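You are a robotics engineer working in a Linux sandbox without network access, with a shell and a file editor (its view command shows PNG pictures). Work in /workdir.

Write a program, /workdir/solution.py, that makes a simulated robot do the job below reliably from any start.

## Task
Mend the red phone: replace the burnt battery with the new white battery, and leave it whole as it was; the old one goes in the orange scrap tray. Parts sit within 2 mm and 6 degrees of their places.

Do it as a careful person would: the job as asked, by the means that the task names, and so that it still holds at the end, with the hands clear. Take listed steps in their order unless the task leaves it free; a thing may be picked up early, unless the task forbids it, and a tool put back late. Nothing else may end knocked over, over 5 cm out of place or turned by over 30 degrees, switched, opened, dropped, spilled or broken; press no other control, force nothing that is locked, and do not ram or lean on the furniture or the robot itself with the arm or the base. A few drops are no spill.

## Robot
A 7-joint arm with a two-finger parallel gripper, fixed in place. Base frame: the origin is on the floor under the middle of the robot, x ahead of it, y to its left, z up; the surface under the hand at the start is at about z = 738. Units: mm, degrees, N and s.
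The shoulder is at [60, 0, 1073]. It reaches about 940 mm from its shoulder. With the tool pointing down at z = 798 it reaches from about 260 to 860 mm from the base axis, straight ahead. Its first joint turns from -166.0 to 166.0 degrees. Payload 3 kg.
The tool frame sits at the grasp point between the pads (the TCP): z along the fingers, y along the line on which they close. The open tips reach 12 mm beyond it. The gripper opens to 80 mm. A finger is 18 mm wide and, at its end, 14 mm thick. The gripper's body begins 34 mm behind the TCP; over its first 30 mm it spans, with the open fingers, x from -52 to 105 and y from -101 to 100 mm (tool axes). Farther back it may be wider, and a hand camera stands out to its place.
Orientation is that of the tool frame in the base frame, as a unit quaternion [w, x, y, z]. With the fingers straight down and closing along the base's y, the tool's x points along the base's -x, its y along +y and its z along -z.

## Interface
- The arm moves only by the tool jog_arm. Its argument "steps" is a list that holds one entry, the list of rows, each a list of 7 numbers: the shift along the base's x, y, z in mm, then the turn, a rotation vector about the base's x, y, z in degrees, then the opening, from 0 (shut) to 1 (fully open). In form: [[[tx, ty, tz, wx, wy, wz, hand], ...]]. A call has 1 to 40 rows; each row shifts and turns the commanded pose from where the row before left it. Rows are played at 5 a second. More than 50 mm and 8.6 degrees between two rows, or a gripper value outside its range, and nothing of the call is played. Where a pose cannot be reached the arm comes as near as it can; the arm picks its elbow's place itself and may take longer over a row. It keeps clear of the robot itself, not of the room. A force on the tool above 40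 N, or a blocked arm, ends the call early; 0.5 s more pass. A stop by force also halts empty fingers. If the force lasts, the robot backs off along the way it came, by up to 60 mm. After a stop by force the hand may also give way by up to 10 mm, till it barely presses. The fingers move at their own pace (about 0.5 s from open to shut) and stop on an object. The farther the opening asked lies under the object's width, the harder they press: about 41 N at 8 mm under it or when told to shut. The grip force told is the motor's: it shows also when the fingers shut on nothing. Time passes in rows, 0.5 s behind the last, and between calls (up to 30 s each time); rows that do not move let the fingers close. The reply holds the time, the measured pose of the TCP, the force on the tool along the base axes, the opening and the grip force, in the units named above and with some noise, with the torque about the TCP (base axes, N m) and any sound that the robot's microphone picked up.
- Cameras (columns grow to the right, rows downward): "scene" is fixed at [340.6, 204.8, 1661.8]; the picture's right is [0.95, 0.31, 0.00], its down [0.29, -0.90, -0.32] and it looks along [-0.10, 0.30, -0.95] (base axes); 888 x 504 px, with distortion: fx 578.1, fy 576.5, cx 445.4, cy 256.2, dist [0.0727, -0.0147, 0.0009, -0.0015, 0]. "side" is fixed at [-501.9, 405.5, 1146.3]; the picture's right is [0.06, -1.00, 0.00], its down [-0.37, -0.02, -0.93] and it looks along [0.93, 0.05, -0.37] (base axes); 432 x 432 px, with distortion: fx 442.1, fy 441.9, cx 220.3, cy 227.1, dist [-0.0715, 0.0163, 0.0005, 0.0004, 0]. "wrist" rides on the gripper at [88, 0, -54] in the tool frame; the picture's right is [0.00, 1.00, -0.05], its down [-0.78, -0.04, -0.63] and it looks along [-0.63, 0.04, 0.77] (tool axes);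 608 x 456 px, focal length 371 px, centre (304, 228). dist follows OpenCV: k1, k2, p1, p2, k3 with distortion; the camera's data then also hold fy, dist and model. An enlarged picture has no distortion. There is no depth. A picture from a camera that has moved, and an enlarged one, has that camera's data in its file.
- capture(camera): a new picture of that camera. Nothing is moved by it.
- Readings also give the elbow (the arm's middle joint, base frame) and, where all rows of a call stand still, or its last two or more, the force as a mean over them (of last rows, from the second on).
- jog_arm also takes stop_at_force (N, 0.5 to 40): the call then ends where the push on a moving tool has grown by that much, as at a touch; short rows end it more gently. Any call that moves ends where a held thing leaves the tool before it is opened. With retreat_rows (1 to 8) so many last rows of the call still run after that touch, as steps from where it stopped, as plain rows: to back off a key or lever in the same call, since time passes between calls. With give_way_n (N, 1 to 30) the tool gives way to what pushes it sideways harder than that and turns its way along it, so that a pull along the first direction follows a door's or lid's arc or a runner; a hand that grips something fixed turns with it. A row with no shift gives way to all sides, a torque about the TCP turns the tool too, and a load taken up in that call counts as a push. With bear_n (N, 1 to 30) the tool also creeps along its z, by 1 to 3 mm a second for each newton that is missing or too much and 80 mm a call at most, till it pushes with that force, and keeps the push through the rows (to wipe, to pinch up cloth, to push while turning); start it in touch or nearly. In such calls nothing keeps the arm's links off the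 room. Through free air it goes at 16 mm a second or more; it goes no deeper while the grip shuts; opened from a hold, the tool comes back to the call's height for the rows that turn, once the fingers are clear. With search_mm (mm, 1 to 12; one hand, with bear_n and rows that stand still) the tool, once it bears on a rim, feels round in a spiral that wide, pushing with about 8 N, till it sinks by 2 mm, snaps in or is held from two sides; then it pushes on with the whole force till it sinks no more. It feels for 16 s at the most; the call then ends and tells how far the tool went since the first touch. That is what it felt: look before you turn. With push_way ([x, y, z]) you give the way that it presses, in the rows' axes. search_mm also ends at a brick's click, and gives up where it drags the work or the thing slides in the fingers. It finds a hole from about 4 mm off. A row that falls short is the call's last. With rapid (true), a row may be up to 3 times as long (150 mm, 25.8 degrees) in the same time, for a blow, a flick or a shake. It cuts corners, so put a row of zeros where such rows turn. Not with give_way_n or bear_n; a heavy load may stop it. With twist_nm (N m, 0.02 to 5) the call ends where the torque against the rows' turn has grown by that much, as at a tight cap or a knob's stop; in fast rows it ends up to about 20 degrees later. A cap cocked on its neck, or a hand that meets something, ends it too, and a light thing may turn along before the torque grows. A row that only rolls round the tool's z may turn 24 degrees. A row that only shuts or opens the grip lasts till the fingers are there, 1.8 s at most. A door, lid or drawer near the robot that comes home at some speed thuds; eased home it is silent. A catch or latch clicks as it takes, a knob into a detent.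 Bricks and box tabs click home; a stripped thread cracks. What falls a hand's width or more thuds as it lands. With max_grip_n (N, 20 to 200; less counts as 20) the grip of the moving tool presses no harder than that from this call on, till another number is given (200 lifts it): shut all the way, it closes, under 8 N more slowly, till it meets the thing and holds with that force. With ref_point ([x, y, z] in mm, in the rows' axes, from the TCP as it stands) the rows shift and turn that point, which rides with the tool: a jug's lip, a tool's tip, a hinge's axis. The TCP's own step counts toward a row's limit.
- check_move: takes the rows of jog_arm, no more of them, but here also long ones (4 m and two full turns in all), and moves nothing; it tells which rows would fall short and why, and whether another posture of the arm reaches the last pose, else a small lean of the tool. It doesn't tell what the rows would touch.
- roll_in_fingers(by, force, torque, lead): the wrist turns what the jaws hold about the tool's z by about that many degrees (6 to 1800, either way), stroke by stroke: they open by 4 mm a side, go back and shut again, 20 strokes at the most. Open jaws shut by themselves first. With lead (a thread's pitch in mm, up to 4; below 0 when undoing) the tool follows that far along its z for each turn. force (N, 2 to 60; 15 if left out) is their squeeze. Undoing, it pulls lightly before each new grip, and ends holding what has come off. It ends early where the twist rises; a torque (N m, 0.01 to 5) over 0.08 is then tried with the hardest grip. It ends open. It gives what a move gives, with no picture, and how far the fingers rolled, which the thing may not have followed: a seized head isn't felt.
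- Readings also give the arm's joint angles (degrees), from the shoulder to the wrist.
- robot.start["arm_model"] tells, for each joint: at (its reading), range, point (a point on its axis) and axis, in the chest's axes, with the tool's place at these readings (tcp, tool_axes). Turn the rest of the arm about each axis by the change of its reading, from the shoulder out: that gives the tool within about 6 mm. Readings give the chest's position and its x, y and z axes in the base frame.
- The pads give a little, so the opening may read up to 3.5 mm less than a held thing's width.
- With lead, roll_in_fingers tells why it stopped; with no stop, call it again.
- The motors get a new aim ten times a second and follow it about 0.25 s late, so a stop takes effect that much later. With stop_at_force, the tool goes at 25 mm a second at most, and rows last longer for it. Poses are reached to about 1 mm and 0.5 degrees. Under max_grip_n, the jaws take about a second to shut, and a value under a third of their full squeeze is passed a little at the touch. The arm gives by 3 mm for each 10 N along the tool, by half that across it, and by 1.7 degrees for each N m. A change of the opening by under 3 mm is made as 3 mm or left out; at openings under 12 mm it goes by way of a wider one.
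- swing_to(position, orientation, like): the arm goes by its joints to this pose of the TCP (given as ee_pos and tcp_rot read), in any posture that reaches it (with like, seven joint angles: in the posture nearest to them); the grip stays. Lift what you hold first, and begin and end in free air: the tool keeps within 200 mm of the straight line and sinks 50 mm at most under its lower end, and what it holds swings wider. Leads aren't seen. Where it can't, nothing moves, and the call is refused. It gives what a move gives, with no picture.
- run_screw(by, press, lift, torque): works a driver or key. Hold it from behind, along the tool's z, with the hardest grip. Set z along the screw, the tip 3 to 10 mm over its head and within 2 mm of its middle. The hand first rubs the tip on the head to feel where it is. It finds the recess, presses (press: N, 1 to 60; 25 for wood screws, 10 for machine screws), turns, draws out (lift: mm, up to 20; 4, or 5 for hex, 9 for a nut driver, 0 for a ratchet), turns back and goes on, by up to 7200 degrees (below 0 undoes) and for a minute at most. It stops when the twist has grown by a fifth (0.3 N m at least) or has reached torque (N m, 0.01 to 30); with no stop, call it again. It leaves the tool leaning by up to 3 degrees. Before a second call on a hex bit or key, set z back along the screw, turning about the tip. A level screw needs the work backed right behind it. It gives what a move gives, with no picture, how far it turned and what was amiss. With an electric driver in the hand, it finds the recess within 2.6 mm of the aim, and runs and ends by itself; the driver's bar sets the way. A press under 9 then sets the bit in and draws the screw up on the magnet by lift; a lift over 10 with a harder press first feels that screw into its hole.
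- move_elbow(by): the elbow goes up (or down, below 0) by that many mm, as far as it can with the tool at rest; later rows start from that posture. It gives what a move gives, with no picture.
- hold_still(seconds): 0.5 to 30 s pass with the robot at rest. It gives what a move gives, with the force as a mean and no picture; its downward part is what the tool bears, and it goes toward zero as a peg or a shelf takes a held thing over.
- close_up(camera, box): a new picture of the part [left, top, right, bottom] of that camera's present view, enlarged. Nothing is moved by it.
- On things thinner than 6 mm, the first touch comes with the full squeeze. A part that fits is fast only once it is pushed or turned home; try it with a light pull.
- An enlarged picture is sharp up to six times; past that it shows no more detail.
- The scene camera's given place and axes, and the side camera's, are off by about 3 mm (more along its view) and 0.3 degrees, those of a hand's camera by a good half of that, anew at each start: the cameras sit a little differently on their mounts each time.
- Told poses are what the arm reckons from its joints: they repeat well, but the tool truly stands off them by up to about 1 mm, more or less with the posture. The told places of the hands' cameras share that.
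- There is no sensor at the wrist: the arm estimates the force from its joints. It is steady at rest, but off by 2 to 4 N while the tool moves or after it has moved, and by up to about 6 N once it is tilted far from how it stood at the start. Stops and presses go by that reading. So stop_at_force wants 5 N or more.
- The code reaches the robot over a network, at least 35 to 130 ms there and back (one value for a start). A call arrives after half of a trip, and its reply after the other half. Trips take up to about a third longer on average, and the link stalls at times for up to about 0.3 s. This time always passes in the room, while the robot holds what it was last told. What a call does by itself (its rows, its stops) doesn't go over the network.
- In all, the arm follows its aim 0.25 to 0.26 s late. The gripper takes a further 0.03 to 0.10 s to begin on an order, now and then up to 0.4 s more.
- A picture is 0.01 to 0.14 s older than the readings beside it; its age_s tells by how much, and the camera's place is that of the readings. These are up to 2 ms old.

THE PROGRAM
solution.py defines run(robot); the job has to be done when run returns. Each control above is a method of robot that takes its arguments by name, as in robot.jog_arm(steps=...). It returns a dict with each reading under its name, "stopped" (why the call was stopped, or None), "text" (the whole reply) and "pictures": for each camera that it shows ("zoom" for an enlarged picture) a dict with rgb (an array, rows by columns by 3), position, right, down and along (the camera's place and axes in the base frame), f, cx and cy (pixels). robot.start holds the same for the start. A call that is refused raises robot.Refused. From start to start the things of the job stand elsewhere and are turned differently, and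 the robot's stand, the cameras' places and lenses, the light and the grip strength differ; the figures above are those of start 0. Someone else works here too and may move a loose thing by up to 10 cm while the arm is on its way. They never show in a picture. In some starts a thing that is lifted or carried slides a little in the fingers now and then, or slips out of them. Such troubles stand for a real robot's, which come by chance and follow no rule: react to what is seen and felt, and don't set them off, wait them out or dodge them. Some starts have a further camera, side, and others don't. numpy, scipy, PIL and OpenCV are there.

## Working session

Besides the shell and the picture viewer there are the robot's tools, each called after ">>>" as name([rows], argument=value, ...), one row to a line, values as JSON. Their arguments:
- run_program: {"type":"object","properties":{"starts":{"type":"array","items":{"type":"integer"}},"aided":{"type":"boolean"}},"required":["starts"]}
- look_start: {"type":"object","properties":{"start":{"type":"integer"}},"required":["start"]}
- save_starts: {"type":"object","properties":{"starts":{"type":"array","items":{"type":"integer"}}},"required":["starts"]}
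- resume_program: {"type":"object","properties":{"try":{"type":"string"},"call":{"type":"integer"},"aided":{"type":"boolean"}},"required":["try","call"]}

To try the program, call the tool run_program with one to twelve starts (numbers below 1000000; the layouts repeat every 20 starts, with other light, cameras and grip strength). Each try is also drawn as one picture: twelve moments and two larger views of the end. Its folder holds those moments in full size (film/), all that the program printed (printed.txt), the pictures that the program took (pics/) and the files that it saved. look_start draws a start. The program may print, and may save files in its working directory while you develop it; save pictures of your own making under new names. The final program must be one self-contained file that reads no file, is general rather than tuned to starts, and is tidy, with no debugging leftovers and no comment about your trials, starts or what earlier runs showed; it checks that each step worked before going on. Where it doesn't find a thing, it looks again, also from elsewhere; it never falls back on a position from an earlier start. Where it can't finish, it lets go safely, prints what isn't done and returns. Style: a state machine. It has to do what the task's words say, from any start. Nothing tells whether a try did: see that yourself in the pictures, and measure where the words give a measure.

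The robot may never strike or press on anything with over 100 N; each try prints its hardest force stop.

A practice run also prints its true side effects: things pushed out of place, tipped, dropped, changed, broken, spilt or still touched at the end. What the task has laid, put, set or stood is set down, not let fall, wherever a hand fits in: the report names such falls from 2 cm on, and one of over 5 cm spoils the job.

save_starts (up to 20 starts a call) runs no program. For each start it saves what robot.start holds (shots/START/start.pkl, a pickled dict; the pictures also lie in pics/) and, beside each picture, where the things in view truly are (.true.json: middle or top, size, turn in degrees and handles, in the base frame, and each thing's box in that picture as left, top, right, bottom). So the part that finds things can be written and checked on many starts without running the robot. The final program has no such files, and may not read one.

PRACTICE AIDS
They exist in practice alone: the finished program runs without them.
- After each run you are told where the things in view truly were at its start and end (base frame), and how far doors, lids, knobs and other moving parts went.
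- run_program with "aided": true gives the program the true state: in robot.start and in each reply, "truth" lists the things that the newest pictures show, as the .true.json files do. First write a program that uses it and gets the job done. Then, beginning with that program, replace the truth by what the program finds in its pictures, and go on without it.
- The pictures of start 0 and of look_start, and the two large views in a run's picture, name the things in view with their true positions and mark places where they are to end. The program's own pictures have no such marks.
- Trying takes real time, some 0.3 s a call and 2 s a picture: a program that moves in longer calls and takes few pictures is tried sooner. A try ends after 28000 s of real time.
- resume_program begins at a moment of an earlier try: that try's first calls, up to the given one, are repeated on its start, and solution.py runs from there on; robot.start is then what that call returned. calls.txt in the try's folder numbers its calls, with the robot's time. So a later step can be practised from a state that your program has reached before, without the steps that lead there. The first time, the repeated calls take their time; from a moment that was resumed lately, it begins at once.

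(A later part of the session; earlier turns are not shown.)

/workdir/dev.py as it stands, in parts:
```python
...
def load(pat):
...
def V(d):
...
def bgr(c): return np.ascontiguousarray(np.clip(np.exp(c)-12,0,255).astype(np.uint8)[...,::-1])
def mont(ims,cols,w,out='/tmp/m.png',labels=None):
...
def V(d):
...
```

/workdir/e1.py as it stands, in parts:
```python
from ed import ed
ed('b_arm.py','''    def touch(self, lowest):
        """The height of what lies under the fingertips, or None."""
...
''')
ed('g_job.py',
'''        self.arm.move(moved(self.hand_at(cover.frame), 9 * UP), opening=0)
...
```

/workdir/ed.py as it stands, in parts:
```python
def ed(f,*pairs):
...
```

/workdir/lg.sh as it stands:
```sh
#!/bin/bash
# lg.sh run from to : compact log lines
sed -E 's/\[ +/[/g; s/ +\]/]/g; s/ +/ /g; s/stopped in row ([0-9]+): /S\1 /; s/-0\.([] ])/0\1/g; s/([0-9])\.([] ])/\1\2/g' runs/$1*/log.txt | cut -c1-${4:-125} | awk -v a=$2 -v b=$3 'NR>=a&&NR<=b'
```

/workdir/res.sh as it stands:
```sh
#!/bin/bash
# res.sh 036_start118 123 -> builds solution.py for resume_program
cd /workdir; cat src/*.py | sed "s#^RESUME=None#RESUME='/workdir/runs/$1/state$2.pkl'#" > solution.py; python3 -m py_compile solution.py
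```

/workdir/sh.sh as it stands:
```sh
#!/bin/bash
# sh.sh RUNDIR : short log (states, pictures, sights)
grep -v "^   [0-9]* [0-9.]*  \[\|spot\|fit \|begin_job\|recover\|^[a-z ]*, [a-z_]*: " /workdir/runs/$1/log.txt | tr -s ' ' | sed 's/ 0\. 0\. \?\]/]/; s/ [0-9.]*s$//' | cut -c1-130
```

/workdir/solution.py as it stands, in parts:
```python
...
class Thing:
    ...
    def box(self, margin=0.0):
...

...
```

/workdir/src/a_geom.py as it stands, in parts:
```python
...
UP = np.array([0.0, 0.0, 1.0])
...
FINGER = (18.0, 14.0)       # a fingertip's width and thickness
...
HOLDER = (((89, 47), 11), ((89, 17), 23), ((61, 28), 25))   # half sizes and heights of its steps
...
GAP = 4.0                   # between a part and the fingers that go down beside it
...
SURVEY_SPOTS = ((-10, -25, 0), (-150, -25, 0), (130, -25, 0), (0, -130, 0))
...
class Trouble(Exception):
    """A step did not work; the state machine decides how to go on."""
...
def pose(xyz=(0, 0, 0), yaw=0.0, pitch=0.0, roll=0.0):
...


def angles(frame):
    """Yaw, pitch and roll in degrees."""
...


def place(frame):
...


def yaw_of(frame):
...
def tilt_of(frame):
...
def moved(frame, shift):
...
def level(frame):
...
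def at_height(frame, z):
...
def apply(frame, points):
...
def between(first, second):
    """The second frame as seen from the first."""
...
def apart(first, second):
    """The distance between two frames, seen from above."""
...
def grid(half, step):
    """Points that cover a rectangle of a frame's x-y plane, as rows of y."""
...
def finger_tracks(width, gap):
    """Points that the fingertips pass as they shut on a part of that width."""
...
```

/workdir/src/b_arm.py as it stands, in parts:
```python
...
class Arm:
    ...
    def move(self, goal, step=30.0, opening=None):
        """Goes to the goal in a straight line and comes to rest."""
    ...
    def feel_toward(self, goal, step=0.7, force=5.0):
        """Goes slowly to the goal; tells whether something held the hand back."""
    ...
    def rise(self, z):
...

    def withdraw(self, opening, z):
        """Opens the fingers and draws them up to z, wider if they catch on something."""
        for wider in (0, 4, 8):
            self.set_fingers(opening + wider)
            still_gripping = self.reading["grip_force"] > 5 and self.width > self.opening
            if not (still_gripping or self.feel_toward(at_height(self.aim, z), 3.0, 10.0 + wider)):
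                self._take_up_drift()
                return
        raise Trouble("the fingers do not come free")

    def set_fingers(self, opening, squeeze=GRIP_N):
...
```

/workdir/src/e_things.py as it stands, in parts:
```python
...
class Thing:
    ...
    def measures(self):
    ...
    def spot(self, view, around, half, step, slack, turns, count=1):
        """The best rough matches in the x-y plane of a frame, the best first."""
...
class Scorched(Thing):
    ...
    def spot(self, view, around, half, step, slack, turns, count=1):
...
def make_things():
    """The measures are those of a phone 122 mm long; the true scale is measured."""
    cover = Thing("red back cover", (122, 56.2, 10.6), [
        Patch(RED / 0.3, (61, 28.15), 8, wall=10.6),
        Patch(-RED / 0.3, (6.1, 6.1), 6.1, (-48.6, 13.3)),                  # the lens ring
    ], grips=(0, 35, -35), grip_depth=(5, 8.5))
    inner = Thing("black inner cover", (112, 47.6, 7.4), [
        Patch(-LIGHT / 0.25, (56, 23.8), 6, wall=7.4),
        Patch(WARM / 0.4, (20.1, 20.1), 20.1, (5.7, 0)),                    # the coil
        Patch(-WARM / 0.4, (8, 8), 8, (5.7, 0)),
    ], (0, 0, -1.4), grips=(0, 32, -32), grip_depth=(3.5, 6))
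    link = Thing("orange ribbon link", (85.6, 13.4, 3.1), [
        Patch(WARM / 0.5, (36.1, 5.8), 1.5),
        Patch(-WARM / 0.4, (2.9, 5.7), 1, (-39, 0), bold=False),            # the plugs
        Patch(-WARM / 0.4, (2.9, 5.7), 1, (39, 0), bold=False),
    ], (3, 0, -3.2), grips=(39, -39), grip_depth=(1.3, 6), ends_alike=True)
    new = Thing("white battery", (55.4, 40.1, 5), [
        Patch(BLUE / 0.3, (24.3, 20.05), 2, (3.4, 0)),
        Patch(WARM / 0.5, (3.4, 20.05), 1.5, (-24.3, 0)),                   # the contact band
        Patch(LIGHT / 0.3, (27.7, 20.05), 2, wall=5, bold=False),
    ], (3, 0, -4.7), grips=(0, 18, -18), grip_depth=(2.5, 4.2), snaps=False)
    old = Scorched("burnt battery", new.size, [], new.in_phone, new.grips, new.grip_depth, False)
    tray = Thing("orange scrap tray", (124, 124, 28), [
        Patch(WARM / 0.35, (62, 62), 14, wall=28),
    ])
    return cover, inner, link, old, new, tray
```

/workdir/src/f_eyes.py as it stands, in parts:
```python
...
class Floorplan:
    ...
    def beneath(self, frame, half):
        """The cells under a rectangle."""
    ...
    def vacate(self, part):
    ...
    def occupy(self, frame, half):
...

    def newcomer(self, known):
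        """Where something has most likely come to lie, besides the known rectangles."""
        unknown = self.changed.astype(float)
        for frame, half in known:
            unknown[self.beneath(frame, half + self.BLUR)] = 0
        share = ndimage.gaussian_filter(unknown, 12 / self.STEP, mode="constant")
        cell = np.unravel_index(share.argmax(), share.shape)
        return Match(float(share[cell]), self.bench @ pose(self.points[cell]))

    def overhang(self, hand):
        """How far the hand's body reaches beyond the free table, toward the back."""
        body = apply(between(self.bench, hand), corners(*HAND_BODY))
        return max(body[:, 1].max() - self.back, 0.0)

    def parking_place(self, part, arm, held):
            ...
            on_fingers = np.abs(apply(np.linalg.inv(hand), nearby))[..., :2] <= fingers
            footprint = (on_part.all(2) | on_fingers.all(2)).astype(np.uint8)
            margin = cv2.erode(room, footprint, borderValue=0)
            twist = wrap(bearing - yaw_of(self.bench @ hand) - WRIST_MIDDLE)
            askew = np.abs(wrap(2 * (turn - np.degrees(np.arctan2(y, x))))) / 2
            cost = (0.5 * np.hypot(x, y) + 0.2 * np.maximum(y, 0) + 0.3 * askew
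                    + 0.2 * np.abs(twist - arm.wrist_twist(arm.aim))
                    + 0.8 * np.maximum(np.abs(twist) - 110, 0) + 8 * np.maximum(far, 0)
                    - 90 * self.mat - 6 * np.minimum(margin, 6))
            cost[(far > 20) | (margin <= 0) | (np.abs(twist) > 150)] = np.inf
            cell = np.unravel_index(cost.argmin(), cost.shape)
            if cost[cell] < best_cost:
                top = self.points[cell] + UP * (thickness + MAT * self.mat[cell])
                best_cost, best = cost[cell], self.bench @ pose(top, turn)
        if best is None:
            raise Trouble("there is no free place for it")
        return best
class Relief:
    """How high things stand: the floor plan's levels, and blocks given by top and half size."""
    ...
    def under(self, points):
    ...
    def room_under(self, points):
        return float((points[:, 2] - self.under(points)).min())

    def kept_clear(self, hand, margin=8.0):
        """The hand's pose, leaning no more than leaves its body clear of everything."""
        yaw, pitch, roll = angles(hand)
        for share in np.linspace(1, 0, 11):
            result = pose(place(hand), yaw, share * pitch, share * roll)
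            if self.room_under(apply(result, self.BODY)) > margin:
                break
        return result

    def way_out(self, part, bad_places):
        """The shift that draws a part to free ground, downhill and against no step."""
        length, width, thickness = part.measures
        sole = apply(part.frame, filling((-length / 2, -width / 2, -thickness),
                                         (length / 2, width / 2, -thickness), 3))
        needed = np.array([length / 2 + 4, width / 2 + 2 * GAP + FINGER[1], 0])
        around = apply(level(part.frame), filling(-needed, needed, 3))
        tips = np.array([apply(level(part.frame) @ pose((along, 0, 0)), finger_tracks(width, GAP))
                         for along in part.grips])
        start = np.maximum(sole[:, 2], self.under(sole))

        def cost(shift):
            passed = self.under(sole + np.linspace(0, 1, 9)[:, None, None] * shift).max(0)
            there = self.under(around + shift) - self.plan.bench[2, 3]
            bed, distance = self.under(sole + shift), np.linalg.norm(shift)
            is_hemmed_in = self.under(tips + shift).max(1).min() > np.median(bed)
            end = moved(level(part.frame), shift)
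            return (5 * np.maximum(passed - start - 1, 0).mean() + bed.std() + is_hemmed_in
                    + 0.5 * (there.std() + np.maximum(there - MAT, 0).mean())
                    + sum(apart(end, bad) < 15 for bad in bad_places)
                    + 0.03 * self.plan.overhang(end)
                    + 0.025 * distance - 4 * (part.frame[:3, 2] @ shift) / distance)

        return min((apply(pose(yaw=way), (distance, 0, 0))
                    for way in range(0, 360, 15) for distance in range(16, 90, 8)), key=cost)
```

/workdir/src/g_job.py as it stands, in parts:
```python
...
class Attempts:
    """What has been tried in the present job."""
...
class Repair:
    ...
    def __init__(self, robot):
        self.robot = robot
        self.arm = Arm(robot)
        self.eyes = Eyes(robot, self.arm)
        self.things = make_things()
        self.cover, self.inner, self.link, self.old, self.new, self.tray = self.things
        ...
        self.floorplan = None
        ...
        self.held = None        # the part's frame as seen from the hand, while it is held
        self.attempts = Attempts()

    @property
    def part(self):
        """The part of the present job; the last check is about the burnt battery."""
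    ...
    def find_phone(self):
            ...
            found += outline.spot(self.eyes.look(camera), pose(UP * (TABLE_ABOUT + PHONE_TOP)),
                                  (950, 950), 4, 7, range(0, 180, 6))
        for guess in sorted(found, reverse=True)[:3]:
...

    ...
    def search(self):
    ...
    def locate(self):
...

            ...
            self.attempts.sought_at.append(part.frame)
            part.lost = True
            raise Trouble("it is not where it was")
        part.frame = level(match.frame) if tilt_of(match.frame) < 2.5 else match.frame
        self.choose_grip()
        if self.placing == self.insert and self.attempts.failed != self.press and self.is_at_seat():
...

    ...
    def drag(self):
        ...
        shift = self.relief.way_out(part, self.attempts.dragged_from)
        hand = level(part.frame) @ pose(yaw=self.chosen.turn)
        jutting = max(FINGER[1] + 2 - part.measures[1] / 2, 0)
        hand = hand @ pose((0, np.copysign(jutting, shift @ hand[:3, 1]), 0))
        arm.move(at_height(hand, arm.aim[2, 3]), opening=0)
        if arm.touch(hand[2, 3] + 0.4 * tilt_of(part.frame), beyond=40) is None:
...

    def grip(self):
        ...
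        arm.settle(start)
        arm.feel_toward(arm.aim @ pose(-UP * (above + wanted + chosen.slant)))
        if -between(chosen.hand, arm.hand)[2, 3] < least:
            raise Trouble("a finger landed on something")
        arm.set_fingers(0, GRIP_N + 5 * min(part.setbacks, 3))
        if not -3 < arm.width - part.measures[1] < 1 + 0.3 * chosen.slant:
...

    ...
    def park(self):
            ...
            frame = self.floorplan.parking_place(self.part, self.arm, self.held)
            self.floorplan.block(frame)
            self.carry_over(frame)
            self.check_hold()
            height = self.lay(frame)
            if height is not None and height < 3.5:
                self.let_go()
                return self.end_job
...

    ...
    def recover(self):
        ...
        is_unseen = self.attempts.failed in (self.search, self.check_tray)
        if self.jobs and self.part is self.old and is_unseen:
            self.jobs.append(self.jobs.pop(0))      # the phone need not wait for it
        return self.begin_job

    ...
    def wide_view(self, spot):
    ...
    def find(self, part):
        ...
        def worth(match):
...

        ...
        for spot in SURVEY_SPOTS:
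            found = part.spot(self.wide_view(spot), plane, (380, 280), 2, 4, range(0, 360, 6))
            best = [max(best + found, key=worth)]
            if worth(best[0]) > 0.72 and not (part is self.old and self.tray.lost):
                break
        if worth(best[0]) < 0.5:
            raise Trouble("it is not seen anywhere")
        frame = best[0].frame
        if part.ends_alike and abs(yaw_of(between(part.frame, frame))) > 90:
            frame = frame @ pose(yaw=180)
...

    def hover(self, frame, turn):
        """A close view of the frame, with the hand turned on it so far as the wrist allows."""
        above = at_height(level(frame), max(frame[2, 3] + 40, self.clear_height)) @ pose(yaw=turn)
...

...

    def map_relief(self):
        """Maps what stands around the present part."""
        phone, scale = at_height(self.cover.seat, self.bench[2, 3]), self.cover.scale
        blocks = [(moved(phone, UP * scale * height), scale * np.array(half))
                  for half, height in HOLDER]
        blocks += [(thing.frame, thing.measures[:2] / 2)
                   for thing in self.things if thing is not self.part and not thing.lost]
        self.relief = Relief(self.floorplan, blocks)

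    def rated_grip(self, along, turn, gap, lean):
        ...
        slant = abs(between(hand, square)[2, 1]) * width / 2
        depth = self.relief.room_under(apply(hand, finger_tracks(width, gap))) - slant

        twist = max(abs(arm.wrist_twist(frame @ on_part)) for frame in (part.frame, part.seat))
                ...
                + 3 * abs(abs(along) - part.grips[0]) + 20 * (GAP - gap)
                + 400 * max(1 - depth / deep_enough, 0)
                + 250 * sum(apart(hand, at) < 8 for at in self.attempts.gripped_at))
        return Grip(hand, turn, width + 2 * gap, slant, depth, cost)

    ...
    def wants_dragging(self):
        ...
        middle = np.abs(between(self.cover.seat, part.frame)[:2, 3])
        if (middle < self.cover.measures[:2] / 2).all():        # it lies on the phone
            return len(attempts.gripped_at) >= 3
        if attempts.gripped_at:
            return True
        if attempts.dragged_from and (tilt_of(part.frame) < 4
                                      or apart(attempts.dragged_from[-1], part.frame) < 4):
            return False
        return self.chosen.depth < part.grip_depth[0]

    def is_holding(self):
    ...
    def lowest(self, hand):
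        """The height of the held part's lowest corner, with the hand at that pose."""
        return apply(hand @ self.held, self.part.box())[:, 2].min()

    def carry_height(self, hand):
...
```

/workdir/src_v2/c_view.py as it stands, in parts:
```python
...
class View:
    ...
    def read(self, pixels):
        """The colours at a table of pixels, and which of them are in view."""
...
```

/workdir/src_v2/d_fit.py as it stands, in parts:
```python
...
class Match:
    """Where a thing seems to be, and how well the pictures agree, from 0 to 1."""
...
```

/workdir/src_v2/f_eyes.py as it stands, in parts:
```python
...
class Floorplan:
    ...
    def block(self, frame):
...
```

```bash
cd /workdir && python3 - <<'E'
exec(open('ed.py').read())
ed('b_arm.py','''    def withdraw(self, opening, z):
''','''    def unwedge(self):
        """Fingers with a slanting stroke must be off the ground before they open or shut."""
        slope = abs(self.aim[2, 1])
        if slope > 0.025:
            self.move(at_height(self.aim, self.height + 1 + GAP * slope))

    def withdraw(self, opening, z):
''')
ed('g_job.py','''        part.frame = level(match.frame) if tilt_of(match.frame) < 2.5 else match.frame
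''','''        leans = np.abs(match.frame[2, :2]) * part.half > 0.8       # less is within the error
        part.frame = pose(place(match.frame), *(angles(match.frame) * (1, *leans)))
''','''        hand = level(part.frame) @ pose(yaw=self.chosen.turn)
        jutting = max(FINGER[1] + 2 - part.measures[1] / 2, 0)
        hand = hand @ pose((0, np.copysign(jutting, shift @ hand[:3, 1]), 0))
''','''        hand = self.relief.hold_for_dragging(part, shift) @ pose(yaw=self.chosen.turn)
''','''        arm.feel_toward(arm.aim @ pose(-UP * (above + wanted + chosen.slant)))
        if -between(chosen.hand, arm.hand)[2, 3] < least:
            raise Trouble("a finger landed on something")
''','''        if arm.feel_toward(arm.aim @ pose(-UP * (above + wanted + chosen.slant))):
            arm.unwedge()
        if -between(chosen.hand, arm.hand)[2, 3] < least:
            raise Trouble("a finger landed on something")
        arm.set_fingers(part.measures[1] - 2)       # so that they meet it softly
''','''        self.attempts = Attempts()
        arm.rise(self.carry_height(arm.aim))
''','''        self.floorplan.vacate(part)
        self.attempts = Attempts()
        arm.rise(self.carry_height(arm.aim))
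''','''            self.floorplan.block(frame)
''','','''            if height is not None and height < 3.5:
''','''            self.floorplan.occupy(frame, self.part.half)
            if height is not None and height < 3.5:
''','''            found = part.spot(self.wide_view(spot), plane, (380, 280), 2, 4, range(0, 360, 6))
''','''            found = part.spot(self.wide_view(spot), plane, (380, 280), 2, 4, range(0, 360, 6), 4)
''','''        if worth(best[0]) < 0.5:
            raise Trouble("it is not seen anywhere")
        frame = best[0].frame
''','''        frame = best[0].frame if worth(best[0]) > 0.58 else self.where_changed(part, plane[2, 3])
''','''    def hover(self, frame, turn):
''','''    def where_changed(self, part, height):
        """A part that leans may not be known from afar, but the bench looks different there."""
        known = self.blocks() + [(frame, part.half) for frame in self.attempts.sought_at]
        change = self.floorplan.newcomer(known)
        if change.score < 0.3:
            raise Trouble("it is not seen anywhere")
        as_it_lay = change.frame if part.frame is None else part.frame
        return at_height(pose(place(change.frame), yaw_of(as_it_lay)), height)

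    def hover(self, frame, turn):
''','''    def map_relief(self):
        """Maps what stands around the present part."""
        phone, scale = at_height(self.cover.seat, self.bench[2, 3]), self.cover.scale
        blocks = [(moved(phone, UP * scale * height), scale * np.array(half))
                  for half, height in HOLDER]
        blocks += [(thing.frame, thing.measures[:2] / 2)
                   for thing in self.things if thing is not self.part and not thing.lost]
        self.relief = Relief(self.floorplan, blocks)
''','''    def blocks(self):
        """The tops and half sizes of the other things whose places are known."""
        return [(thing.frame, thing.half)
                for thing in self.things if thing is not self.part and not thing.lost]

    def map_relief(self):
        phone, scale = at_height(self.cover.seat, self.bench[2, 3]), self.cover.scale
        holder = [(moved(phone, UP * scale * height), scale * np.array(half))
                  for half, height in HOLDER]
        self.relief = Relief(self.floorplan, holder + self.blocks())
''','''        known = self.blocks() + [(frame, part.half) for frame in self.attempts.sought_at]
''','''        known = self.blocks() + [(self.cover.seat, self.cover.half)]
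        known += [(frame, part.half) for frame in self.attempts.sought_at[2::3]]
''','''        depth = self.relief.room_under(apply(hand, finger_tracks(width, gap))) - slant
''','''        depth = self.relief.room_under(apply(hand, finger_tracks(width, gap))).min() - slant
        tight = self.relief.room_under(apply(hand, finger_tracks(width, gap + 3))) < deep_enough
''','''                + 400 * max(1 - depth / deep_enough, 0)
''','''                + 400 * np.clip(1 - depth / deep_enough, 0, 1) + 600 * tight.mean()
''','''        if attempts.gripped_at:
            return True
        if attempts.dragged_from and (tilt_of(part.frame) < 4
                                      or apart(attempts.dragged_from[-1], part.frame) < 4):
            return False
        return self.chosen.depth < part.grip_depth[0]
''','''        if attempts.dragged_from and not attempts.gripped_at:
            if tilt_of(part.frame) < 4 or apart(attempts.dragged_from[-1], part.frame) < 4:
                return False
        return self.chosen.depth < part.grip_depth[0] or len(attempts.gripped_at) >= 2
''','(950, 950), 4, 7, range(0, 180, 6))','(950, 950), 4, 7, range(0, 180, 6), 4)','self.cover.measures[:2] / 2).all():        #','self.cover.half).all():        #')
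ed('f_eyes.py','''        return float((points[:, 2] - self.under(points)).min())
''','''        return points[..., 2] - self.under(points)
''','self.BODY)) > margin','self.BODY)).min() > margin','''            return (5 * np.maximum(passed - start - 1, 0).mean() + bed.std() + is_hemmed_in
''','''            climb = np.sqrt(np.mean(np.maximum(passed - start - 1, 0) ** 2))
            return (3 * climb + bed.std() + is_hemmed_in
''','''range(16, 90, 8)), key=cost)
''','''range(16, 90, 8)), key=cost)

    def hold_for_dragging(self, part, shift):
        """Where on the part the shut fingertips can rest without meeting anything else."""
        tips = grid((FINGER[0] / 2 + 2, FINGER[1] + 2), 2)
        way = np.linspace(0, 1, 5)[:, None, None, None] * shift

        def cost(hand):
            blocked = self.room_under(apply(hand, tips) + way) < 1
            return blocked[0].mean() + blocked.mean() + 0.002 * apart(hand, part.frame)

        return min((level(part.frame @ pose((share * part.half[0], aside, 0)))
                    for share in (0, 0.6, -0.6) for aside in (0, 9, -9)), key=cost)
''')
ed('e_things.py','grips=(39, -39), grip_depth=(1.3, 6)','grips=(39, -39, 44, -44, 48, -48), grip_depth=(1.5, 6)','grips=(0, 35, -35)','grips=(0, 20, -20, 38, -38)','grips=(0, 32, -32)','grips=(0, 20, -20, 38, -38)','grips=(0, 18, -18)','grips=(0, 10, -10, 20, -20)')
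E
cat > /tmp/a.py <<'E'
import glob,re
for f in sorted(glob.glob('runs/03[58]*/log.txt')):
    L=open(f).read().split('\n'); out=[]
    for i,l in enumerate(L):
        if l.startswith('lift orange'):
            z=lambda s:float(re.search(r'\[(.*?)\]',s).group(1).split()[2])
            g=max(k for k in range(i) if L[k].startswith('grip orange'))
            top=[x for x in L[g-4:g] if 'sight' in x]
            out.append(('p%.1f'%(z(top[0])-z(L[i-2]))) if top else 's%.1f'%(z(L[g-2])-z(L[i-2])) if ' F [' in L[g-2] else '')
    print(' '.join(out),end=' | ')
E
python3 /tmp/a.py
```

```text
s2.0 p-0.2 p2.4 | s2.4 p2.7 | s1.9 p1.6 | s1.8 p2.9 | s2.0 p2.2 | s2.6 p2.6 | s2.1 p2.4 | s2.1 p2.9 | s2.1 p2.5 | s2.2 p2.7 | s2.2 p3.8 p2.9 | s2.1 p1.8 | s2.1 p2.7 | s2.2 p4.1 p3.8 | s1.9 p2.7 | s1.9 p2.6 | s1.8 p2.4 | s2.2 p2.4 | s2.0 p3.2 | s1.8 p3.2 p12.3 | s2.4 | s2.1 p3.5 | s2.3 p3.2 p2.1 | s2.1 p1.9 p2.4 | 
```

```bash
cd /workdir && python3 - <<'E'
exec(open('ed.py').read())
s=open('src/g_job.py').read()
a=s.index('        part.lost = True\n        plane ='); b=s.index('    def hover(')
s=s[:a]+'''        part.lost, found = True, []
        plane = moved(self.bench, UP * (10 + part.measures[2]))
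        for spot in SURVEY_SPOTS:
            found += part.spot(self.wide_view(spot), plane, (380, 280), 2, 4, range(0, 360, 6), 4)
            if max(map(worth, found)) > 0.72 and not (part is self.old and self.tray.lost):
                break
        if part.frame is not None:      # if it leans, it may show only as a change on the bench
            known = self.blocks() + [(self.cover.seat, self.cover.half)]
            found += [Match(0.45 + 0.2 * share, pose((x, y, plane[2, 3]), yaw_of(part.frame)))
                      for share, (x, y, _) in self.floorplan.changes(known)]
        best = max(found, key=worth)
        if worth(best) < 0.45:
            raise Trouble("it is not seen anywhere")
        is_reversed = part.ends_alike and abs(yaw_of(between(part.frame, best.frame))) > 90
        part.frame, part.lost = best.frame @ pose(yaw=180 * is_reversed), False

'''+s[b:]
open('src/g_job.py','w').write(s)
ed('g_job.py','''        if self.jobs and self.part is self.old and is_unseen:
            self.jobs.append(self.jobs.pop(0))      # the phone need not wait for it
''','''        is_unseen |= len(self.attempts.sought_at) >= 3
        if len(self.jobs) > 1 and self.part is self.old and is_unseen:
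            self.jobs.append(self.jobs[0])      # the phone need not wait for it
            return self.end_job
''')
s=open('src/f_eyes.py').read()
a=s.index('    def newcomer('); b=s.index('    def overhang(')
s=s[:a]+'''    def changes(self, known):
        """The three most changed places outside the known rectangles: how much, and where."""
        unknown = self.changed.astype(float)
        for frame, half in known:
            unknown[self.beneath(frame, half + self.BLUR)] = 0
        for _ in range(3):
            shares = ndimage.gaussian_filter(unknown, 12 / self.STEP, mode="constant")
            cell = np.unravel_index(shares.argmax(), shares.shape)
            yield shares[cell], apply(self.bench, self.points[cell])
            unknown[self.beneath(self.bench @ pose(self.points[cell]), 35)] = 0

'''+s[b:]
open('src/f_eyes.py','w').write(s)
ed('e_things.py','grip_depth=(1.5, 6)','grip_depth=(1.4, 6)')
E
./res.sh 040_start139 270
```

```text
(no output)
```

>>> resume_program(try="040_start139", call=270, aided=true)

```text
start 139: the program ran to its end; ended at 602 s after 53 calls; force stops 0; side effects: none; picture: runs/041_start139/film.png
truly, at the start (base frame, mm): white battery middle [67.0, 584.0, 758.0], turned -13.0 degrees; red back cover middle [234.0, 539.0, 774.0], turned -38.0 degrees; scrap top [361.0, 415.0, 749.0], turned -41.0 degrees; red buzzer motor middle [-174.0, 732.0, 758.0], turned -50.0 degrees; camera module middle [-116.0, 760.0, 758.0], turned -50.0 degrees; green parts mat middle [87.0, 647.0, 750.0], turned -19.0 degrees
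truly, at the end (base frame, mm): white battery middle [236.0, 537.0, 773.0], turned -38.0 degrees; orange ribbon link middle [237.0, 537.0, 775.0], turned -38.0 degrees; black inner cover middle [288.0, 317.0, 749.0], turned -53.0 degrees; red back cover middle [193.0, 417.0, 750.0], turned -68.0 degrees; burnt battery middle [373.0, 425.0, 751.0], turned 2.0 degrees; scrap top [361.0, 415.0, 749.0], turned -41.0 degrees; orange scrap tray middle [361.0, 415.0, 759.0], turned -41.0 degrees; green parts mat middle [86.0, 649.0, 750.0], turned -19.0 degrees; leaflet middle [439.0, 722.0, 871.0], turned -38.0 degrees; gold aerial block middle [-48.0, 784.0, 757.0], turned -50.0 degrees; narrow blue board middle [-8.0, 842.0, 757.0], turned -50.0 degrees; camera module middle [-116.0, 760.0, 758.0], turned -50.0 degrees; square shield can middle [-89.0, 833.0, 756.0], turned -50.0 degrees
left 0
```

```bash
cd /workdir && cat > s2.sh <<'E'
#!/bin/bash
/workdir/sh.sh $1 | grep -v "^locate\|^grip\|^drag\|^search\|^lift\|SWING\|^insert\|^inspect\|^park" | uniq -f3 | sed 's/wants_dragging/drag?/; s/ s [01]\.[0-9]*$//'
E
chmod +x s2.sh; ./s2.sh 041_start139; ./res.sh 040_start140 136
```

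```text
 3 PIC 0 T[-118.4 -14. -22.3][-148.] tilt 4 
 sight link 0.68 [-120. -14.4 -26.4][-147.3 3.1 -2.9]
 drag? True [-153.6 -36. -28.6][-147.3 3.1 0. ] open 21.8 slant 0.0 depth -3.6 cost 851
 way_out [-25.5 19.3 0. ]
 14 PIC 3 T[-130.7 -3.2 -22.3][-143.] tilt 4 
 sight link 0.85 [-132.1 -3.2 -25. ][-143. 3.6 2. ]
 drag? False [-100.1 20.9 -22.5][37. -3.6 0. ] open 21.8 slant 0.0 depth -11.1 cost 725
 28 PIC 5 T[-132.1 -3. -6.3][-142.] tilt 4 
 check_hold [-40. -0.7 2. ][-178.8 0.1 0. ] True
 33 PIC 6 T[ 3.7 0.2 15.7][-0.] tilt 0 
 check_hold [-39.6 -0.8 2.2][-178.9 -0.1 0.1] True
 lay orange ribbon link 1.4
press orange ribbon link
 53 PIC 7 T[ 3.7 0.2 -3.3][-0.] tilt 0 
RESUMED JOB DONE
```

>>> resume_program(try="040_start140", call=136, aided=true)

```text
start 140: the program ran to its end; ended at 409 s after 90 calls; force stops 1, the hardest at 40 N; side effects: none; picture: runs/042_start140/film.png
truly, at the start (base frame, mm): white battery middle [88.0, 589.0, 751.0], turned 123.0 degrees; red back cover middle [272.0, 558.0, 766.0], turned -39.0 degrees; scrap top [388.0, 396.0, 742.0], turned -40.0 degrees; green parts mat middle [130.0, 639.0, 743.0], turned -40.0 degrees; red buzzer motor middle [-62.0, 711.0, 752.0], turned -21.0 degrees; white headphone jack middle [-135.0, 739.0, 752.0], turned -21.0 degrees; camera module middle [-22.0, 770.0, 752.0], turned -21.0 degrees; orange flex link middle [-109.0, 805.0, 750.0], turned -21.0 degrees; blue parts mat middle [-47.0, 821.0, 743.0], turned -21.0 degrees; gold aerial block middle [28.0, 832.0, 751.0], turned -21.0 degrees; square shield can middle [-30.0, 855.0, 750.0], turned -21.0 degrees
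truly, at the end (base frame, mm): white battery middle [88.0, 590.0, 751.0], turned 123.0 degrees; orange ribbon link middle [177.0, 635.0, 743.0], turned -114.0 degrees; black inner cover middle [413.0, 544.0, 742.0], turned -54.0 degrees; red back cover middle [223.0, 453.0, 743.0], turned -54.0 degrees; burnt battery middle [275.0, 556.0, 765.0], turned -39.0 degrees; scrap top [388.0, 396.0, 742.0], turned -40.0 degrees; green parts mat middle [130.0, 639.0, 743.0], turned -40.0 degrees; gold aerial block middle [28.0, 832.0, 751.0], turned -21.0 degrees; camera module middle [-22.0, 770.0, 752.0], turned -21.0 degrees; red buzzer motor middle [-62.0, 711.0, 752.0], turned -21.0 degrees; blue parts mat middle [-47.0, 821.0, 743.0], turned -21.0 degrees; square shield can middle [-30.0, 855.0, 750.0], turned -21.0 degrees; leaflet middle [472.0, 769.0, 867.0], turned -29.0 degrees; orange flex link middle [-109.0, 805.0, 750.0], turned -21.0 degrees; white headphone jack middle [-135.0, 739.0, 752.0], turned -21.0 degrees; orange scrap tray middle [388.0, 396.0, 752.0], turned -40.0 degrees
left 0
```

```bash
cd /workdir && ./s2.sh 042_start140; ./res.sh 040_start141 223
```

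```text
 3 PIC 0 T[ 1.2 -49.8 -17.3][17.5] tilt 16 
 sight link 0.92 [ 1.5 -50.6 -23.5][17.9 -6.8 14.5]
 drag? True [-34.3 -62.1 -28. ][-162.1 3.4 -7.3] open 21.0 slant 0.8 depth -9.1 cost 774
 way_out [-73.4 -31.9 0. ]
TROUBLE stopped in row 40: the force on the tool passed its limit at 40 N (the readings are from after the stop)
 15 PIC 3 T[-12.5 -69.6 -12.3][-25.5] tilt 33 
 sight link 0.84 [-12.4 -68.6 -21.3][-24.8 -7.8 -32.9]
 drag? False [ 21.7 -84.4 -16.1][155.2 3.1 13.2] open 21.0 slant 2.2 depth 3.0 cost 257
 27 PIC 6 T[-13.9 -69.4 2.7][-24.5] tilt 30 
 check_hold [38. -1. 4.6][179.1 -4.3 -18.5] False
 32 PIC 7 T[-156. 32.3 19.7][-14.5] tilt 2 
 check_hold [37.9 -1. 4.6][179.2 -4.2 -17.8] False
 lay orange ribbon link 7.4
 40 PIC 8 T[-154.5 -41.9 19.7][0.5] tilt 3 
 check_hold [36.8 -1.7 7. ][178.5 -1.4 -17.4] False
 lay orange ribbon link 9.3
 48 PIC 9 T[-121.1 -104.8 18.7][-104.5] tilt 5 
 check_hold [37.6 -1.1 4.9][179.2 -3.9 -17.6] False
 lay orange ribbon link 5.9
 56 PIC 10 T[ -60. -123.9 19.7][-89.5] tilt 7 
 check_hold [37.7 -1. 4.6][179.3 -4.3 -17.8] False
 lay orange ribbon link 4.0
TROUBLE no place was level
 66 PIC 11 T[ -61.4 -123.8 -30.3][-90.5] tilt 0 
 sight link 0.87 [ -61.3 -123.8 -30.7][-89.9 0.2 -1.7]
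 drag? False [-61.4 -85.9 -30.7][90.1] open 21.0 slant 0.0 depth 2.8 cost 67
 79 PIC 14 T[ -60.6 -123.1 -14.3][-90.5] tilt 0 
 check_hold [-37.6 -0.1 3.1][179.9 -0.5 0.1] True
 84 PIC 15 T[-122.5 1.4 15.7][-74.5] tilt 1 
 check_hold [-37.8 0.1 3.6][-180. -0.4 0.3] True
 lay orange ribbon link 0.3
RESUMED JOB DONE
```

>>> resume_program(try="040_start141", call=223, aided=true)

```text
start 141: the program ran to its end; ended at 534 s after 34 calls; force stops 0; side effects: none; picture: runs/043_start141/film.png
truly, at the start (base frame, mm): white battery middle [55.0, 666.0, 752.0], turned -36.0 degrees; red back cover middle [245.0, 630.0, 767.0], turned -38.0 degrees; scrap top [389.0, 516.0, 742.0], turned -39.0 degrees; green parts mat middle [78.0, 724.0, 744.0], turned -26.0 degrees; red buzzer motor middle [-147.0, 781.0, 751.0], turned -39.0 degrees
truly, at the end (base frame, mm): white battery middle [55.0, 666.0, 752.0], turned -36.0 degrees; orange ribbon link middle [88.0, 636.0, 744.0], turned 52.0 degrees; black inner cover middle [330.0, 396.0, 742.0], turned -128.0 degrees; red back cover middle [248.0, 477.0, 744.0], turned -68.0 degrees; burnt battery middle [383.0, 513.0, 745.0], turned 5.0 degrees; scrap top [389.0, 514.0, 743.0], turned -39.0 degrees; green parts mat middle [78.0, 724.0, 744.0], turned -26.0 degrees; orange scrap tray middle [389.0, 514.0, 754.0], turned -39.0 degrees; leaflet middle [463.0, 856.0, 863.0], turned -42.0 degrees
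left 0
```

```bash
cd /workdir && ./s2.sh 043_start141
```

```text
 4 PIC 0 T[101.3 2.6 5.9][-0.8] tilt 29 
 sight battery 0.76 [100.3 2.3 -7.7][ 1.3 -28.9 -1. ]
 drag? False [100.3 2.3 -7.7][-178.7 28.9 0. ] open 48.8 slant 0.0 depth 13.0 cost 38
 22 PIC 6 T[101.9 1.8 21.9][0.2] tilt 29 
 check_hold [0.4 0.2 4.3][179.5 0.5 -0.9] True
scrap burnt battery
 25 PIC 7 T[198.4 16.6 17.9][43.2] tilt 0 
 check_hold [0. 0.1 4.3][179.4 0.4 -1. ] True
 lay burnt battery 0.5
check_tray burnt battery
 34 PIC 8 T[181.3 -7. -26.1][43.2] tilt 0 
RESUMED JOB DONE
```

```bash
cd /workdir && ./lg.sh 042_start140 14 26; cat > /tmp/a.py <<'E'
from dev import *
D=load('042_start140')['042_start140']
for k,d in enumerate(D):
    t=d['truth'].get('red back cover'); print(k,t and t['centre'],end=' ')
mont([bgr(V(D[k]).colour) for k in (0,1,3)],3,450)
E
python3 -c "exec(open('/tmp/a.py').read())"
```

```text
 7 PIC 2 T[1.2 -49.8 -17.3][17.5 0 0] tilt 16 
 sight link 0.92 [1.5 -50.6 -23.5][17.9 -6.8 14.5] s 0.972 0.2s
 wants_dragging True [-34.3 -62.1 -28][-162.1 3.4 -7.3] open 21.0 slant 0.8 depth -9.1 cost 774 0.0s
drag orange ribbon link
 way_out [-73.4 -31.9 0] 0.1s
 8 252.5 [-2 -42 20.1][-162.2 0 0.1] F [-2.1 -1.8 0.1] w 25.7 0.1 J34,33,-66 
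 9 258.7 [-1.6 -41.7 -22.2][-162.2 0 0.1] F [-0.8 -0.1 1.5] w 0.0 0.1 J39,28,-63 S28 touch; the commanded pose now l 
 10 259.9 [-1.6 -41.7 -22.7][-162.3 0.1 0.1] F [-1 -1.5 5.9] w 0.0 0.0 J39,28,-63 
 11 268.5 [-66.2 -70.1 -33.3][-162.3 0 0.1] F [-0.5 -0.9 2.1] w 0.0 0.0 J40,28,-54 S40 the force on the tool passed it 
TROUBLE S40 the force on the tool passed its limit at 40 N (the readings are from after the stop)
orange ribbon link, drag: S40 the force on the tool passed its limit at 40 N (the readings are from after the stop)
recover orange ribbon link
 12 270.3 [-66.8 -71 11.8][-162.2 0 0.1] F [-1.3 -2.6 -0.6] w 0.0 0.1 J35,32,-57 
0 [227.0, 455.0, 743.0] 1 [227.0, 455.0, 743.0] 2 [227.0, 455.0, 743.0] 3 [227.0, 455.0, 743.0] 4 [227.0, 455.0, 743.0] 5 [227.0, 455.0, 743.0] 6 [223.0, 453.0, 743.0] 7 [223.0, 453.0, 743.0] 8 [223.0, 453.0, 743.0] 9 [223.0, 453.0, 743.0] 10 [223.0, 453.0, 743.0] 11 [223.0, 453.0, 743.0] 12 [223.0, 453.0, 743.0] 13 [223.0, 453.0, 743.0] 14 [223.0, 453.0, 743.0] 15 [223.0, 453.0, 743.0] 
```

View /tmp/m.png

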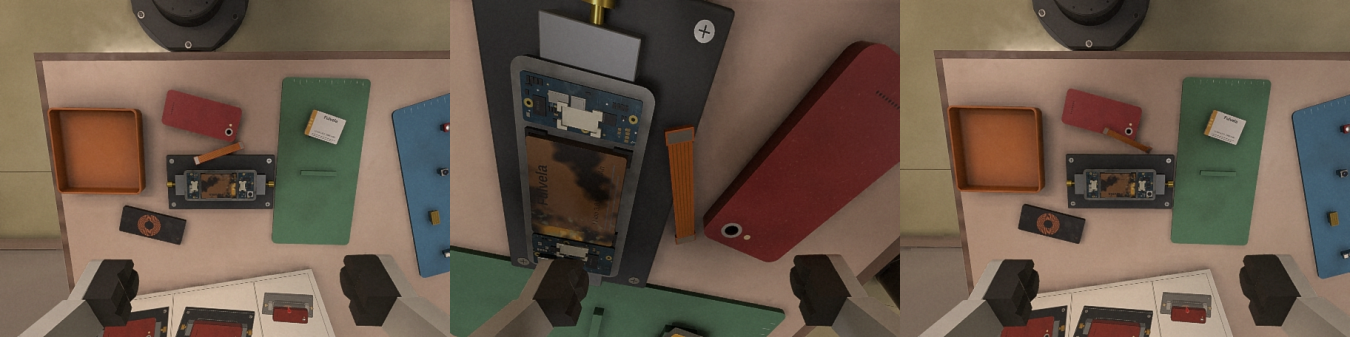

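```bash
cd /workdir && python3 - <<'E'
exec(open('ed.py').read())
ed('g_job.py','''        """The height of the held part's lowest corner, with the hand at that pose."""
        return apply(hand @ self.held, self.part.box())[:, 2].min()
''','''        """The lowest height of the fingers and the held part, with the hand at that pose."""
        fingertips = finger_tracks(self.part.measures[1], 0)
        return apply(hand, np.vstack([fingertips, apply(self.held, self.part.box())]))[:, 2].min()
''')
ed('f_eyes.py','- 6 * np.minimum(margin, 6))','- 18 * np.sqrt(np.minimum(margin, 16)))')
E
sed -i 's/^DROPS=.*/DROPS=0.0/' src/z_debug.py && cat src/*.py > solution.py
cat > tr.sh <<'E'
#!/bin/bash
for d in /workdir/runs/$1_start*; do echo -n "${d##*start}: "; grep -h "^[a-z ]*, [a-z_]*: \|^[A-Za-z ]*: \|^drag\|Traceback" $d/log.txt | sed 's/stopped in row [0-9]*: //; s/orange ribbon //; s/black inner cover/inner/; s/red back //; s/ battery//; s/the held thing left the tool/SLIP/; s/(the readings.*//' | uniq -c | sed 's/^ *1 //; s/^ *//' | tr '\n' ';' | cut -c1-400; echo; done
E
chmod +x tr.sh
```

```text
(no output)
```

>>> run_program(starts=[144,145,146,147,148,149,150,151,152,153,1,56], aided=true)

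```text
start 144: the program ran to its end; ended at 571 s after 335 calls; force stops 0; side effects: none; picture: runs/044_start144/film.png
truly, at the start (base frame, mm): white battery middle [77.0, 614.0, 757.0], turned -55.0 degrees; red back cover middle [292.0, 556.0, 772.0], turned -43.0 degrees; scrap top [371.0, 373.0, 748.0], turned -53.0 degrees; orange scrap tray middle [371.0, 373.0, 760.0], turned -53.0 degrees; green parts mat middle [123.0, 651.0, 749.0], turned -54.0 degrees
truly, at the end (base frame, mm): white battery middle [294.0, 554.0, 771.0], turned -43.0 degrees; red back cover middle [292.0, 556.0, 772.0], turned -43.0 degrees; burnt battery middle [366.0, 374.0, 750.0], turned -8.0 degrees; scrap top [371.0, 373.0, 748.0], turned -53.0 degrees; orange scrap tray middle [371.0, 373.0, 760.0], turned -53.0 degrees; green parts mat middle [118.0, 643.0, 749.0], turned -55.0 degrees; leaflet middle [465.0, 780.0, 874.0], turned -43.0 degrees
left 0

start 145: the program ran to its end; ended at 451 s after 275 calls; force stops 0; side effects: none; picture: runs/044_start145/film.png
truly, at the start (base frame, mm): white battery middle [100.0, 650.0, 757.0], turned -26.0 degrees; red back cover middle [307.0, 580.0, 773.0], turned -44.0 degrees; scrap top [463.0, 475.0, 747.0], turned -22.0 degrees; orange scrap tray middle [463.0, 475.0, 758.0], turned -22.0 degrees; green parts mat middle [138.0, 699.0, 749.0], turned -36.0 degrees
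truly, at the end (base frame, mm): white battery middle [309.0, 578.0, 771.0], turned -44.0 degrees; red back cover middle [307.0, 580.0, 773.0], turned -43.0 degrees; burnt battery middle [462.0, 476.0, 750.0], turned -67.0 degrees; scrap top [463.0, 475.0, 747.0], turned -22.0 degrees; green parts mat middle [138.0, 699.0, 749.0], turned -36.0 degrees; orange scrap tray middle [463.0, 475.0, 758.0], turned -22.0 degrees; leaflet middle [552.0, 779.0, 874.0], turned -37.0 degrees
left 0

start 146: the program ran to its end; ended at 472 s after 280 calls; force stops 0; side effects: none; picture: runs/044_start146/film.png
truly, at the start (base frame, mm): white battery middle [166.0, 556.0, 751.0], turned 160.0 degrees; red back cover middle [327.0, 487.0, 766.0], turned -49.0 degrees; scrap top [361.0, 312.0, 741.0], turned -12.0 degrees; orange scrap tray middle [361.0, 312.0, 752.0], turned -12.0 degrees
truly, at the end (base frame, mm): white battery middle [329.0, 485.0, 764.0], turned -48.0 degrees; red back cover middle [327.0, 487.0, 766.0], turned -49.0 degrees; burnt battery middle [359.0, 315.0, 744.0], turned -57.0 degrees; scrap top [361.0, 312.0, 741.0], turned -12.0 degrees; green parts mat middle [201.0, 605.0, 743.0], turned -33.0 degrees; orange scrap tray middle [361.0, 312.0, 752.0], turned -12.0 degrees; leaflet middle [492.0, 710.0, 862.0], turned -45.0 degrees
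left 0

start 147: the program ran to its end; ended at 535 s after 309 calls; force stops 0; side effects: none; picture: runs/044_start147/film.png
truly, at the start (base frame, mm): white battery middle [129.0, 590.0, 747.0], turned -65.0 degrees; red back cover middle [323.0, 462.0, 763.0], turned -47.0 degrees; scrap top [387.0, 272.0, 738.0], turned -50.0 degrees; green parts mat middle [175.0, 635.0, 739.0], turned -48.0 degrees; orange scrap tray middle [387.0, 272.0, 750.0], turned -50.0 degrees; red buzzer motor middle [-39.0, 722.0, 747.0], turned -45.0 degrees; camera module middle [17.0, 759.0, 747.0], turned -45.0 degrees
truly, at the end (base frame, mm): white battery middle [325.0, 460.0, 762.0], turned -47.0 degrees; red back cover middle [323.0, 462.0, 763.0], turned -47.0 degrees; burnt battery middle [380.0, 272.0, 741.0], turned -5.0 degrees; scrap top [387.0, 272.0, 738.0], turned -50.0 degrees; orange scrap tray middle [387.0, 272.0, 750.0], turned -50.0 degrees; green parts mat middle [175.0, 635.0, 739.0], turned -48.0 degrees; leaflet middle [569.0, 636.0, 866.0], turned -44.0 degrees
left 0

start 148: the program ran to its end; ended at 531 s after 315 calls; force stops 0; side effects: none; picture: runs/044_start148/film.png
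truly, at the start (base frame, mm): white battery middle [109.0, 723.0, 749.0], turned 119.0 degrees; red back cover middle [330.0, 628.0, 764.0], turned -45.0 degrees; scrap top [375.0, 415.0, 740.0], turned -42.0 degrees
truly, at the end (base frame, mm): white battery middle [332.0, 626.0, 763.0], turned -45.0 degrees; red back cover middle [330.0, 628.0, 764.0], turned -45.0 degrees; burnt battery middle [379.0, 424.0, 742.0], turned -87.0 degrees; scrap top [378.0, 416.0, 740.0], turned -43.0 degrees; green parts mat middle [168.0, 760.0, 741.0], turned -57.0 degrees; orange scrap tray middle [378.0, 416.0, 752.0], turned -43.0 degrees; leaflet middle [520.0, 857.0, 859.0], turned -41.0 degrees
left 0

start 149: the program ran to its end; ended at 472 s after 278 calls; force stops 0; side effects: none; picture: runs/044_start149/film.png
truly, at the start (base frame, mm): white battery middle [132.0, 714.0, 751.0], turned 125.0 degrees; red back cover middle [296.0, 638.0, 768.0], turned -44.0 degrees; scrap top [434.0, 524.0, 742.0], turned -37.0 degrees; orange scrap tray middle [434.0, 524.0, 753.0], turned -37.0 degrees
truly, at the end (base frame, mm): white battery middle [298.0, 636.0, 766.0], turned -44.0 degrees; red back cover middle [296.0, 638.0, 768.0], turned -44.0 degrees; burnt battery middle [434.0, 529.0, 744.0], turned -82.0 degrees; scrap top [434.0, 524.0, 742.0], turned -37.0 degrees; green parts mat middle [169.0, 768.0, 743.0], turned -31.0 degrees; orange scrap tray middle [434.0, 524.0, 753.0], turned -37.0 degrees; leaflet middle [500.0, 824.0, 869.0], turned -43.0 degrees
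left 0

start 150: the program ran to its end; ended at 504 s after 286 calls; force stops 0; side effects: none; picture: runs/044_start150/film.png
truly, at the start (base frame, mm): white battery middle [116.0, 532.0, 750.0], turned 117.0 degrees; red back cover middle [292.0, 443.0, 767.0], turned -52.0 degrees; scrap top [397.0, 318.0, 741.0], turned -62.0 degrees; green parts mat middle [162.0, 569.0, 742.0], turned -53.0 degrees; orange scrap tray middle [397.0, 318.0, 751.0], turned -62.0 degrees
truly, at the end (base frame, mm): white battery middle [294.0, 441.0, 765.0], turned -52.0 degrees; red back cover middle [292.0, 443.0, 767.0], turned -52.0 degrees; burnt battery middle [394.0, 317.0, 743.0], turned -16.0 degrees; scrap top [397.0, 318.0, 741.0], turned -62.0 degrees; green parts mat middle [162.0, 569.0, 742.0], turned -53.0 degrees; orange scrap tray middle [397.0, 318.0, 751.0], turned -62.0 degrees; leaflet middle [496.0, 654.0, 861.0], turned -52.0 degrees
left 0

start 151: the program ran to its end; ended at 480 s after 266 calls; force stops 0; side effects: none; picture: runs/044_start151/film.png
truly, at the start (base frame, mm): white battery middle [86.0, 682.0, 750.0], turned 120.0 degrees; red back cover middle [310.0, 549.0, 765.0], turned -51.0 degrees; scrap top [424.0, 415.0, 741.0], turned -66.0 degrees
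truly, at the end (base frame, mm): white battery middle [312.0, 547.0, 764.0], turned -51.0 degrees; red back cover middle [310.0, 549.0, 765.0], turned -51.0 degrees; burnt battery middle [422.0, 415.0, 743.0], turned -20.0 degrees; scrap top [424.0, 415.0, 741.0], turned -66.0 degrees; orange scrap tray middle [424.0, 415.0, 751.0], turned -66.0 degrees; green parts mat middle [137.0, 729.0, 742.0], turned -45.0 degrees; leaflet middle [541.0, 733.0, 867.0], turned -43.0 degrees
left 0

start 152: the program ran to its end; ended at 515 s after 299 calls; force stops 0; side effects: none; picture: runs/044_start152/film.png
truly, at the start (base frame, mm): white battery middle [386.0, 460.0, 746.0], turned 109.0 degrees; red back cover middle [490.0, 305.0, 762.0], turned -85.0 degrees; scrap top [447.0, 108.0, 737.0], turned -64.0 degrees; green parts mat middle [441.0, 471.0, 739.0], turned -82.0 degrees; red buzzer motor middle [346.0, 708.0, 747.0], turned -81.0 degrees; camera module middle [417.0, 703.0, 748.0], turned -81.0 degrees; gold aerial block middle [494.0, 690.0, 747.0], turned -81.0 degrees; blue parts mat middle [447.0, 750.0, 739.0], turned -81.0 degrees; square shield can middle [485.0, 752.0, 746.0], turned -81.0 degrees; orange flex link middle [402.0, 796.0, 746.0], turned -81.0 degrees
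truly, at the end (base frame, mm): white battery middle [490.0, 302.0, 760.0], turned -85.0 degrees; red back cover middle [490.0, 305.0, 762.0], turned -85.0 degrees; burnt battery middle [450.0, 110.0, 740.0], turned -109.0 degrees; scrap top [447.0, 108.0, 737.0], turned -64.0 degrees; green parts mat middle [442.0, 471.0, 739.0], turned -82.0 degrees; orange scrap tray middle [447.0, 108.0, 748.0], turned -64.0 degrees; leaflet middle [788.0, 335.0, 858.0], turned -100.0 degrees
left 0

start 153: the program ran to its end; ended at 500 s after 296 calls; force stops 0; side effects: none; picture: runs/044_start153/film.png
truly, at the start (base frame, mm): white battery middle [145.0, 590.0, 754.0], turned 120.0 degrees; red back cover middle [349.0, 558.0, 771.0], turned -41.0 degrees; scrap top [418.0, 400.0, 745.0], turned -56.0 degrees; orange scrap tray middle [418.0, 400.0, 756.0], turned -56.0 degrees
truly, at the end (base frame, mm): white battery middle [351.0, 556.0, 770.0], turned -41.0 degrees; red back cover middle [349.0, 558.0, 771.0], turned -41.0 degrees; burnt battery middle [416.0, 400.0, 748.0], turned -11.0 degrees; scrap top [418.0, 400.0, 745.0], turned -56.0 degrees; orange scrap tray middle [418.0, 400.0, 756.0], turned -56.0 degrees; green parts mat middle [178.0, 649.0, 747.0], turned -32.0 degrees; leaflet middle [583.0, 761.0, 868.0], turned -43.0 degrees
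left 0

start 1: the program ran to its end; ended at 493 s after 289 calls; force stops 0; side effects: none; picture: runs/044_start1/film.png
truly, at the start (base frame, mm): white battery middle [55.0, 666.0, 752.0], turned -36.0 degrees; red back cover middle [245.0, 630.0, 767.0], turned -38.0 degrees; scrap top [389.0, 516.0, 742.0], turned -39.0 degrees
truly, at the end (base frame, mm): white battery middle [247.0, 628.0, 766.0], turned -38.0 degrees; red back cover middle [245.0, 630.0, 767.0], turned -39.0 degrees; burnt battery middle [383.0, 515.0, 745.0], turned 6.0 degrees; scrap top [389.0, 516.0, 743.0], turned -39.0 degrees; green parts mat middle [78.0, 724.0, 744.0], turned -26.0 degrees; orange scrap tray middle [389.0, 516.0, 754.0], turned -39.0 degrees; leaflet middle [463.0, 856.0, 863.0], turned -42.0 degrees
left 0

start 56: the program ran to its end; ended at 485 s after 279 calls; force stops 0; side effects: none; picture: runs/044_start56/film.png
truly, at the start (base frame, mm): white battery middle [70.0, 533.0, 750.0], turned -11.0 degrees; red back cover middle [238.0, 477.0, 765.0], turned -45.0 degrees; scrap top [281.0, 300.0, 741.0], turned -4.0 degrees; green parts mat middle [108.0, 590.0, 742.0], turned -32.0 degrees; red buzzer motor middle [-161.0, 681.0, 749.0], turned -45.0 degrees
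truly, at the end (base frame, mm): white battery middle [240.0, 475.0, 763.0], turned -45.0 degrees; red back cover middle [238.0, 477.0, 765.0], turned -45.0 degrees; burnt battery middle [279.0, 308.0, 743.0], turned -48.0 degrees; scrap top [281.0, 300.0, 741.0], turned -4.0 degrees; green parts mat middle [108.0, 590.0, 742.0], turned -32.0 degrees; orange scrap tray middle [281.0, 300.0, 753.0], turned -4.0 degrees; leaflet middle [437.0, 701.0, 868.0], turned -56.0 degrees
left 0
```

```bash
cd /workdir && ./tr.sh 044 | grep .
```

```text
1: 
144: link, insert: SLIP;drag link;link, grip: a finger landed on something;drag link;
145: 
146: 
147: inner, park: SLIP;
148: link: it sits badly in the fingers;inner, locate: it is not where it was;
149: 
150: 
151: 
152: inner, park: SLIP;
153: link, insert: SLIP;
56: 
```

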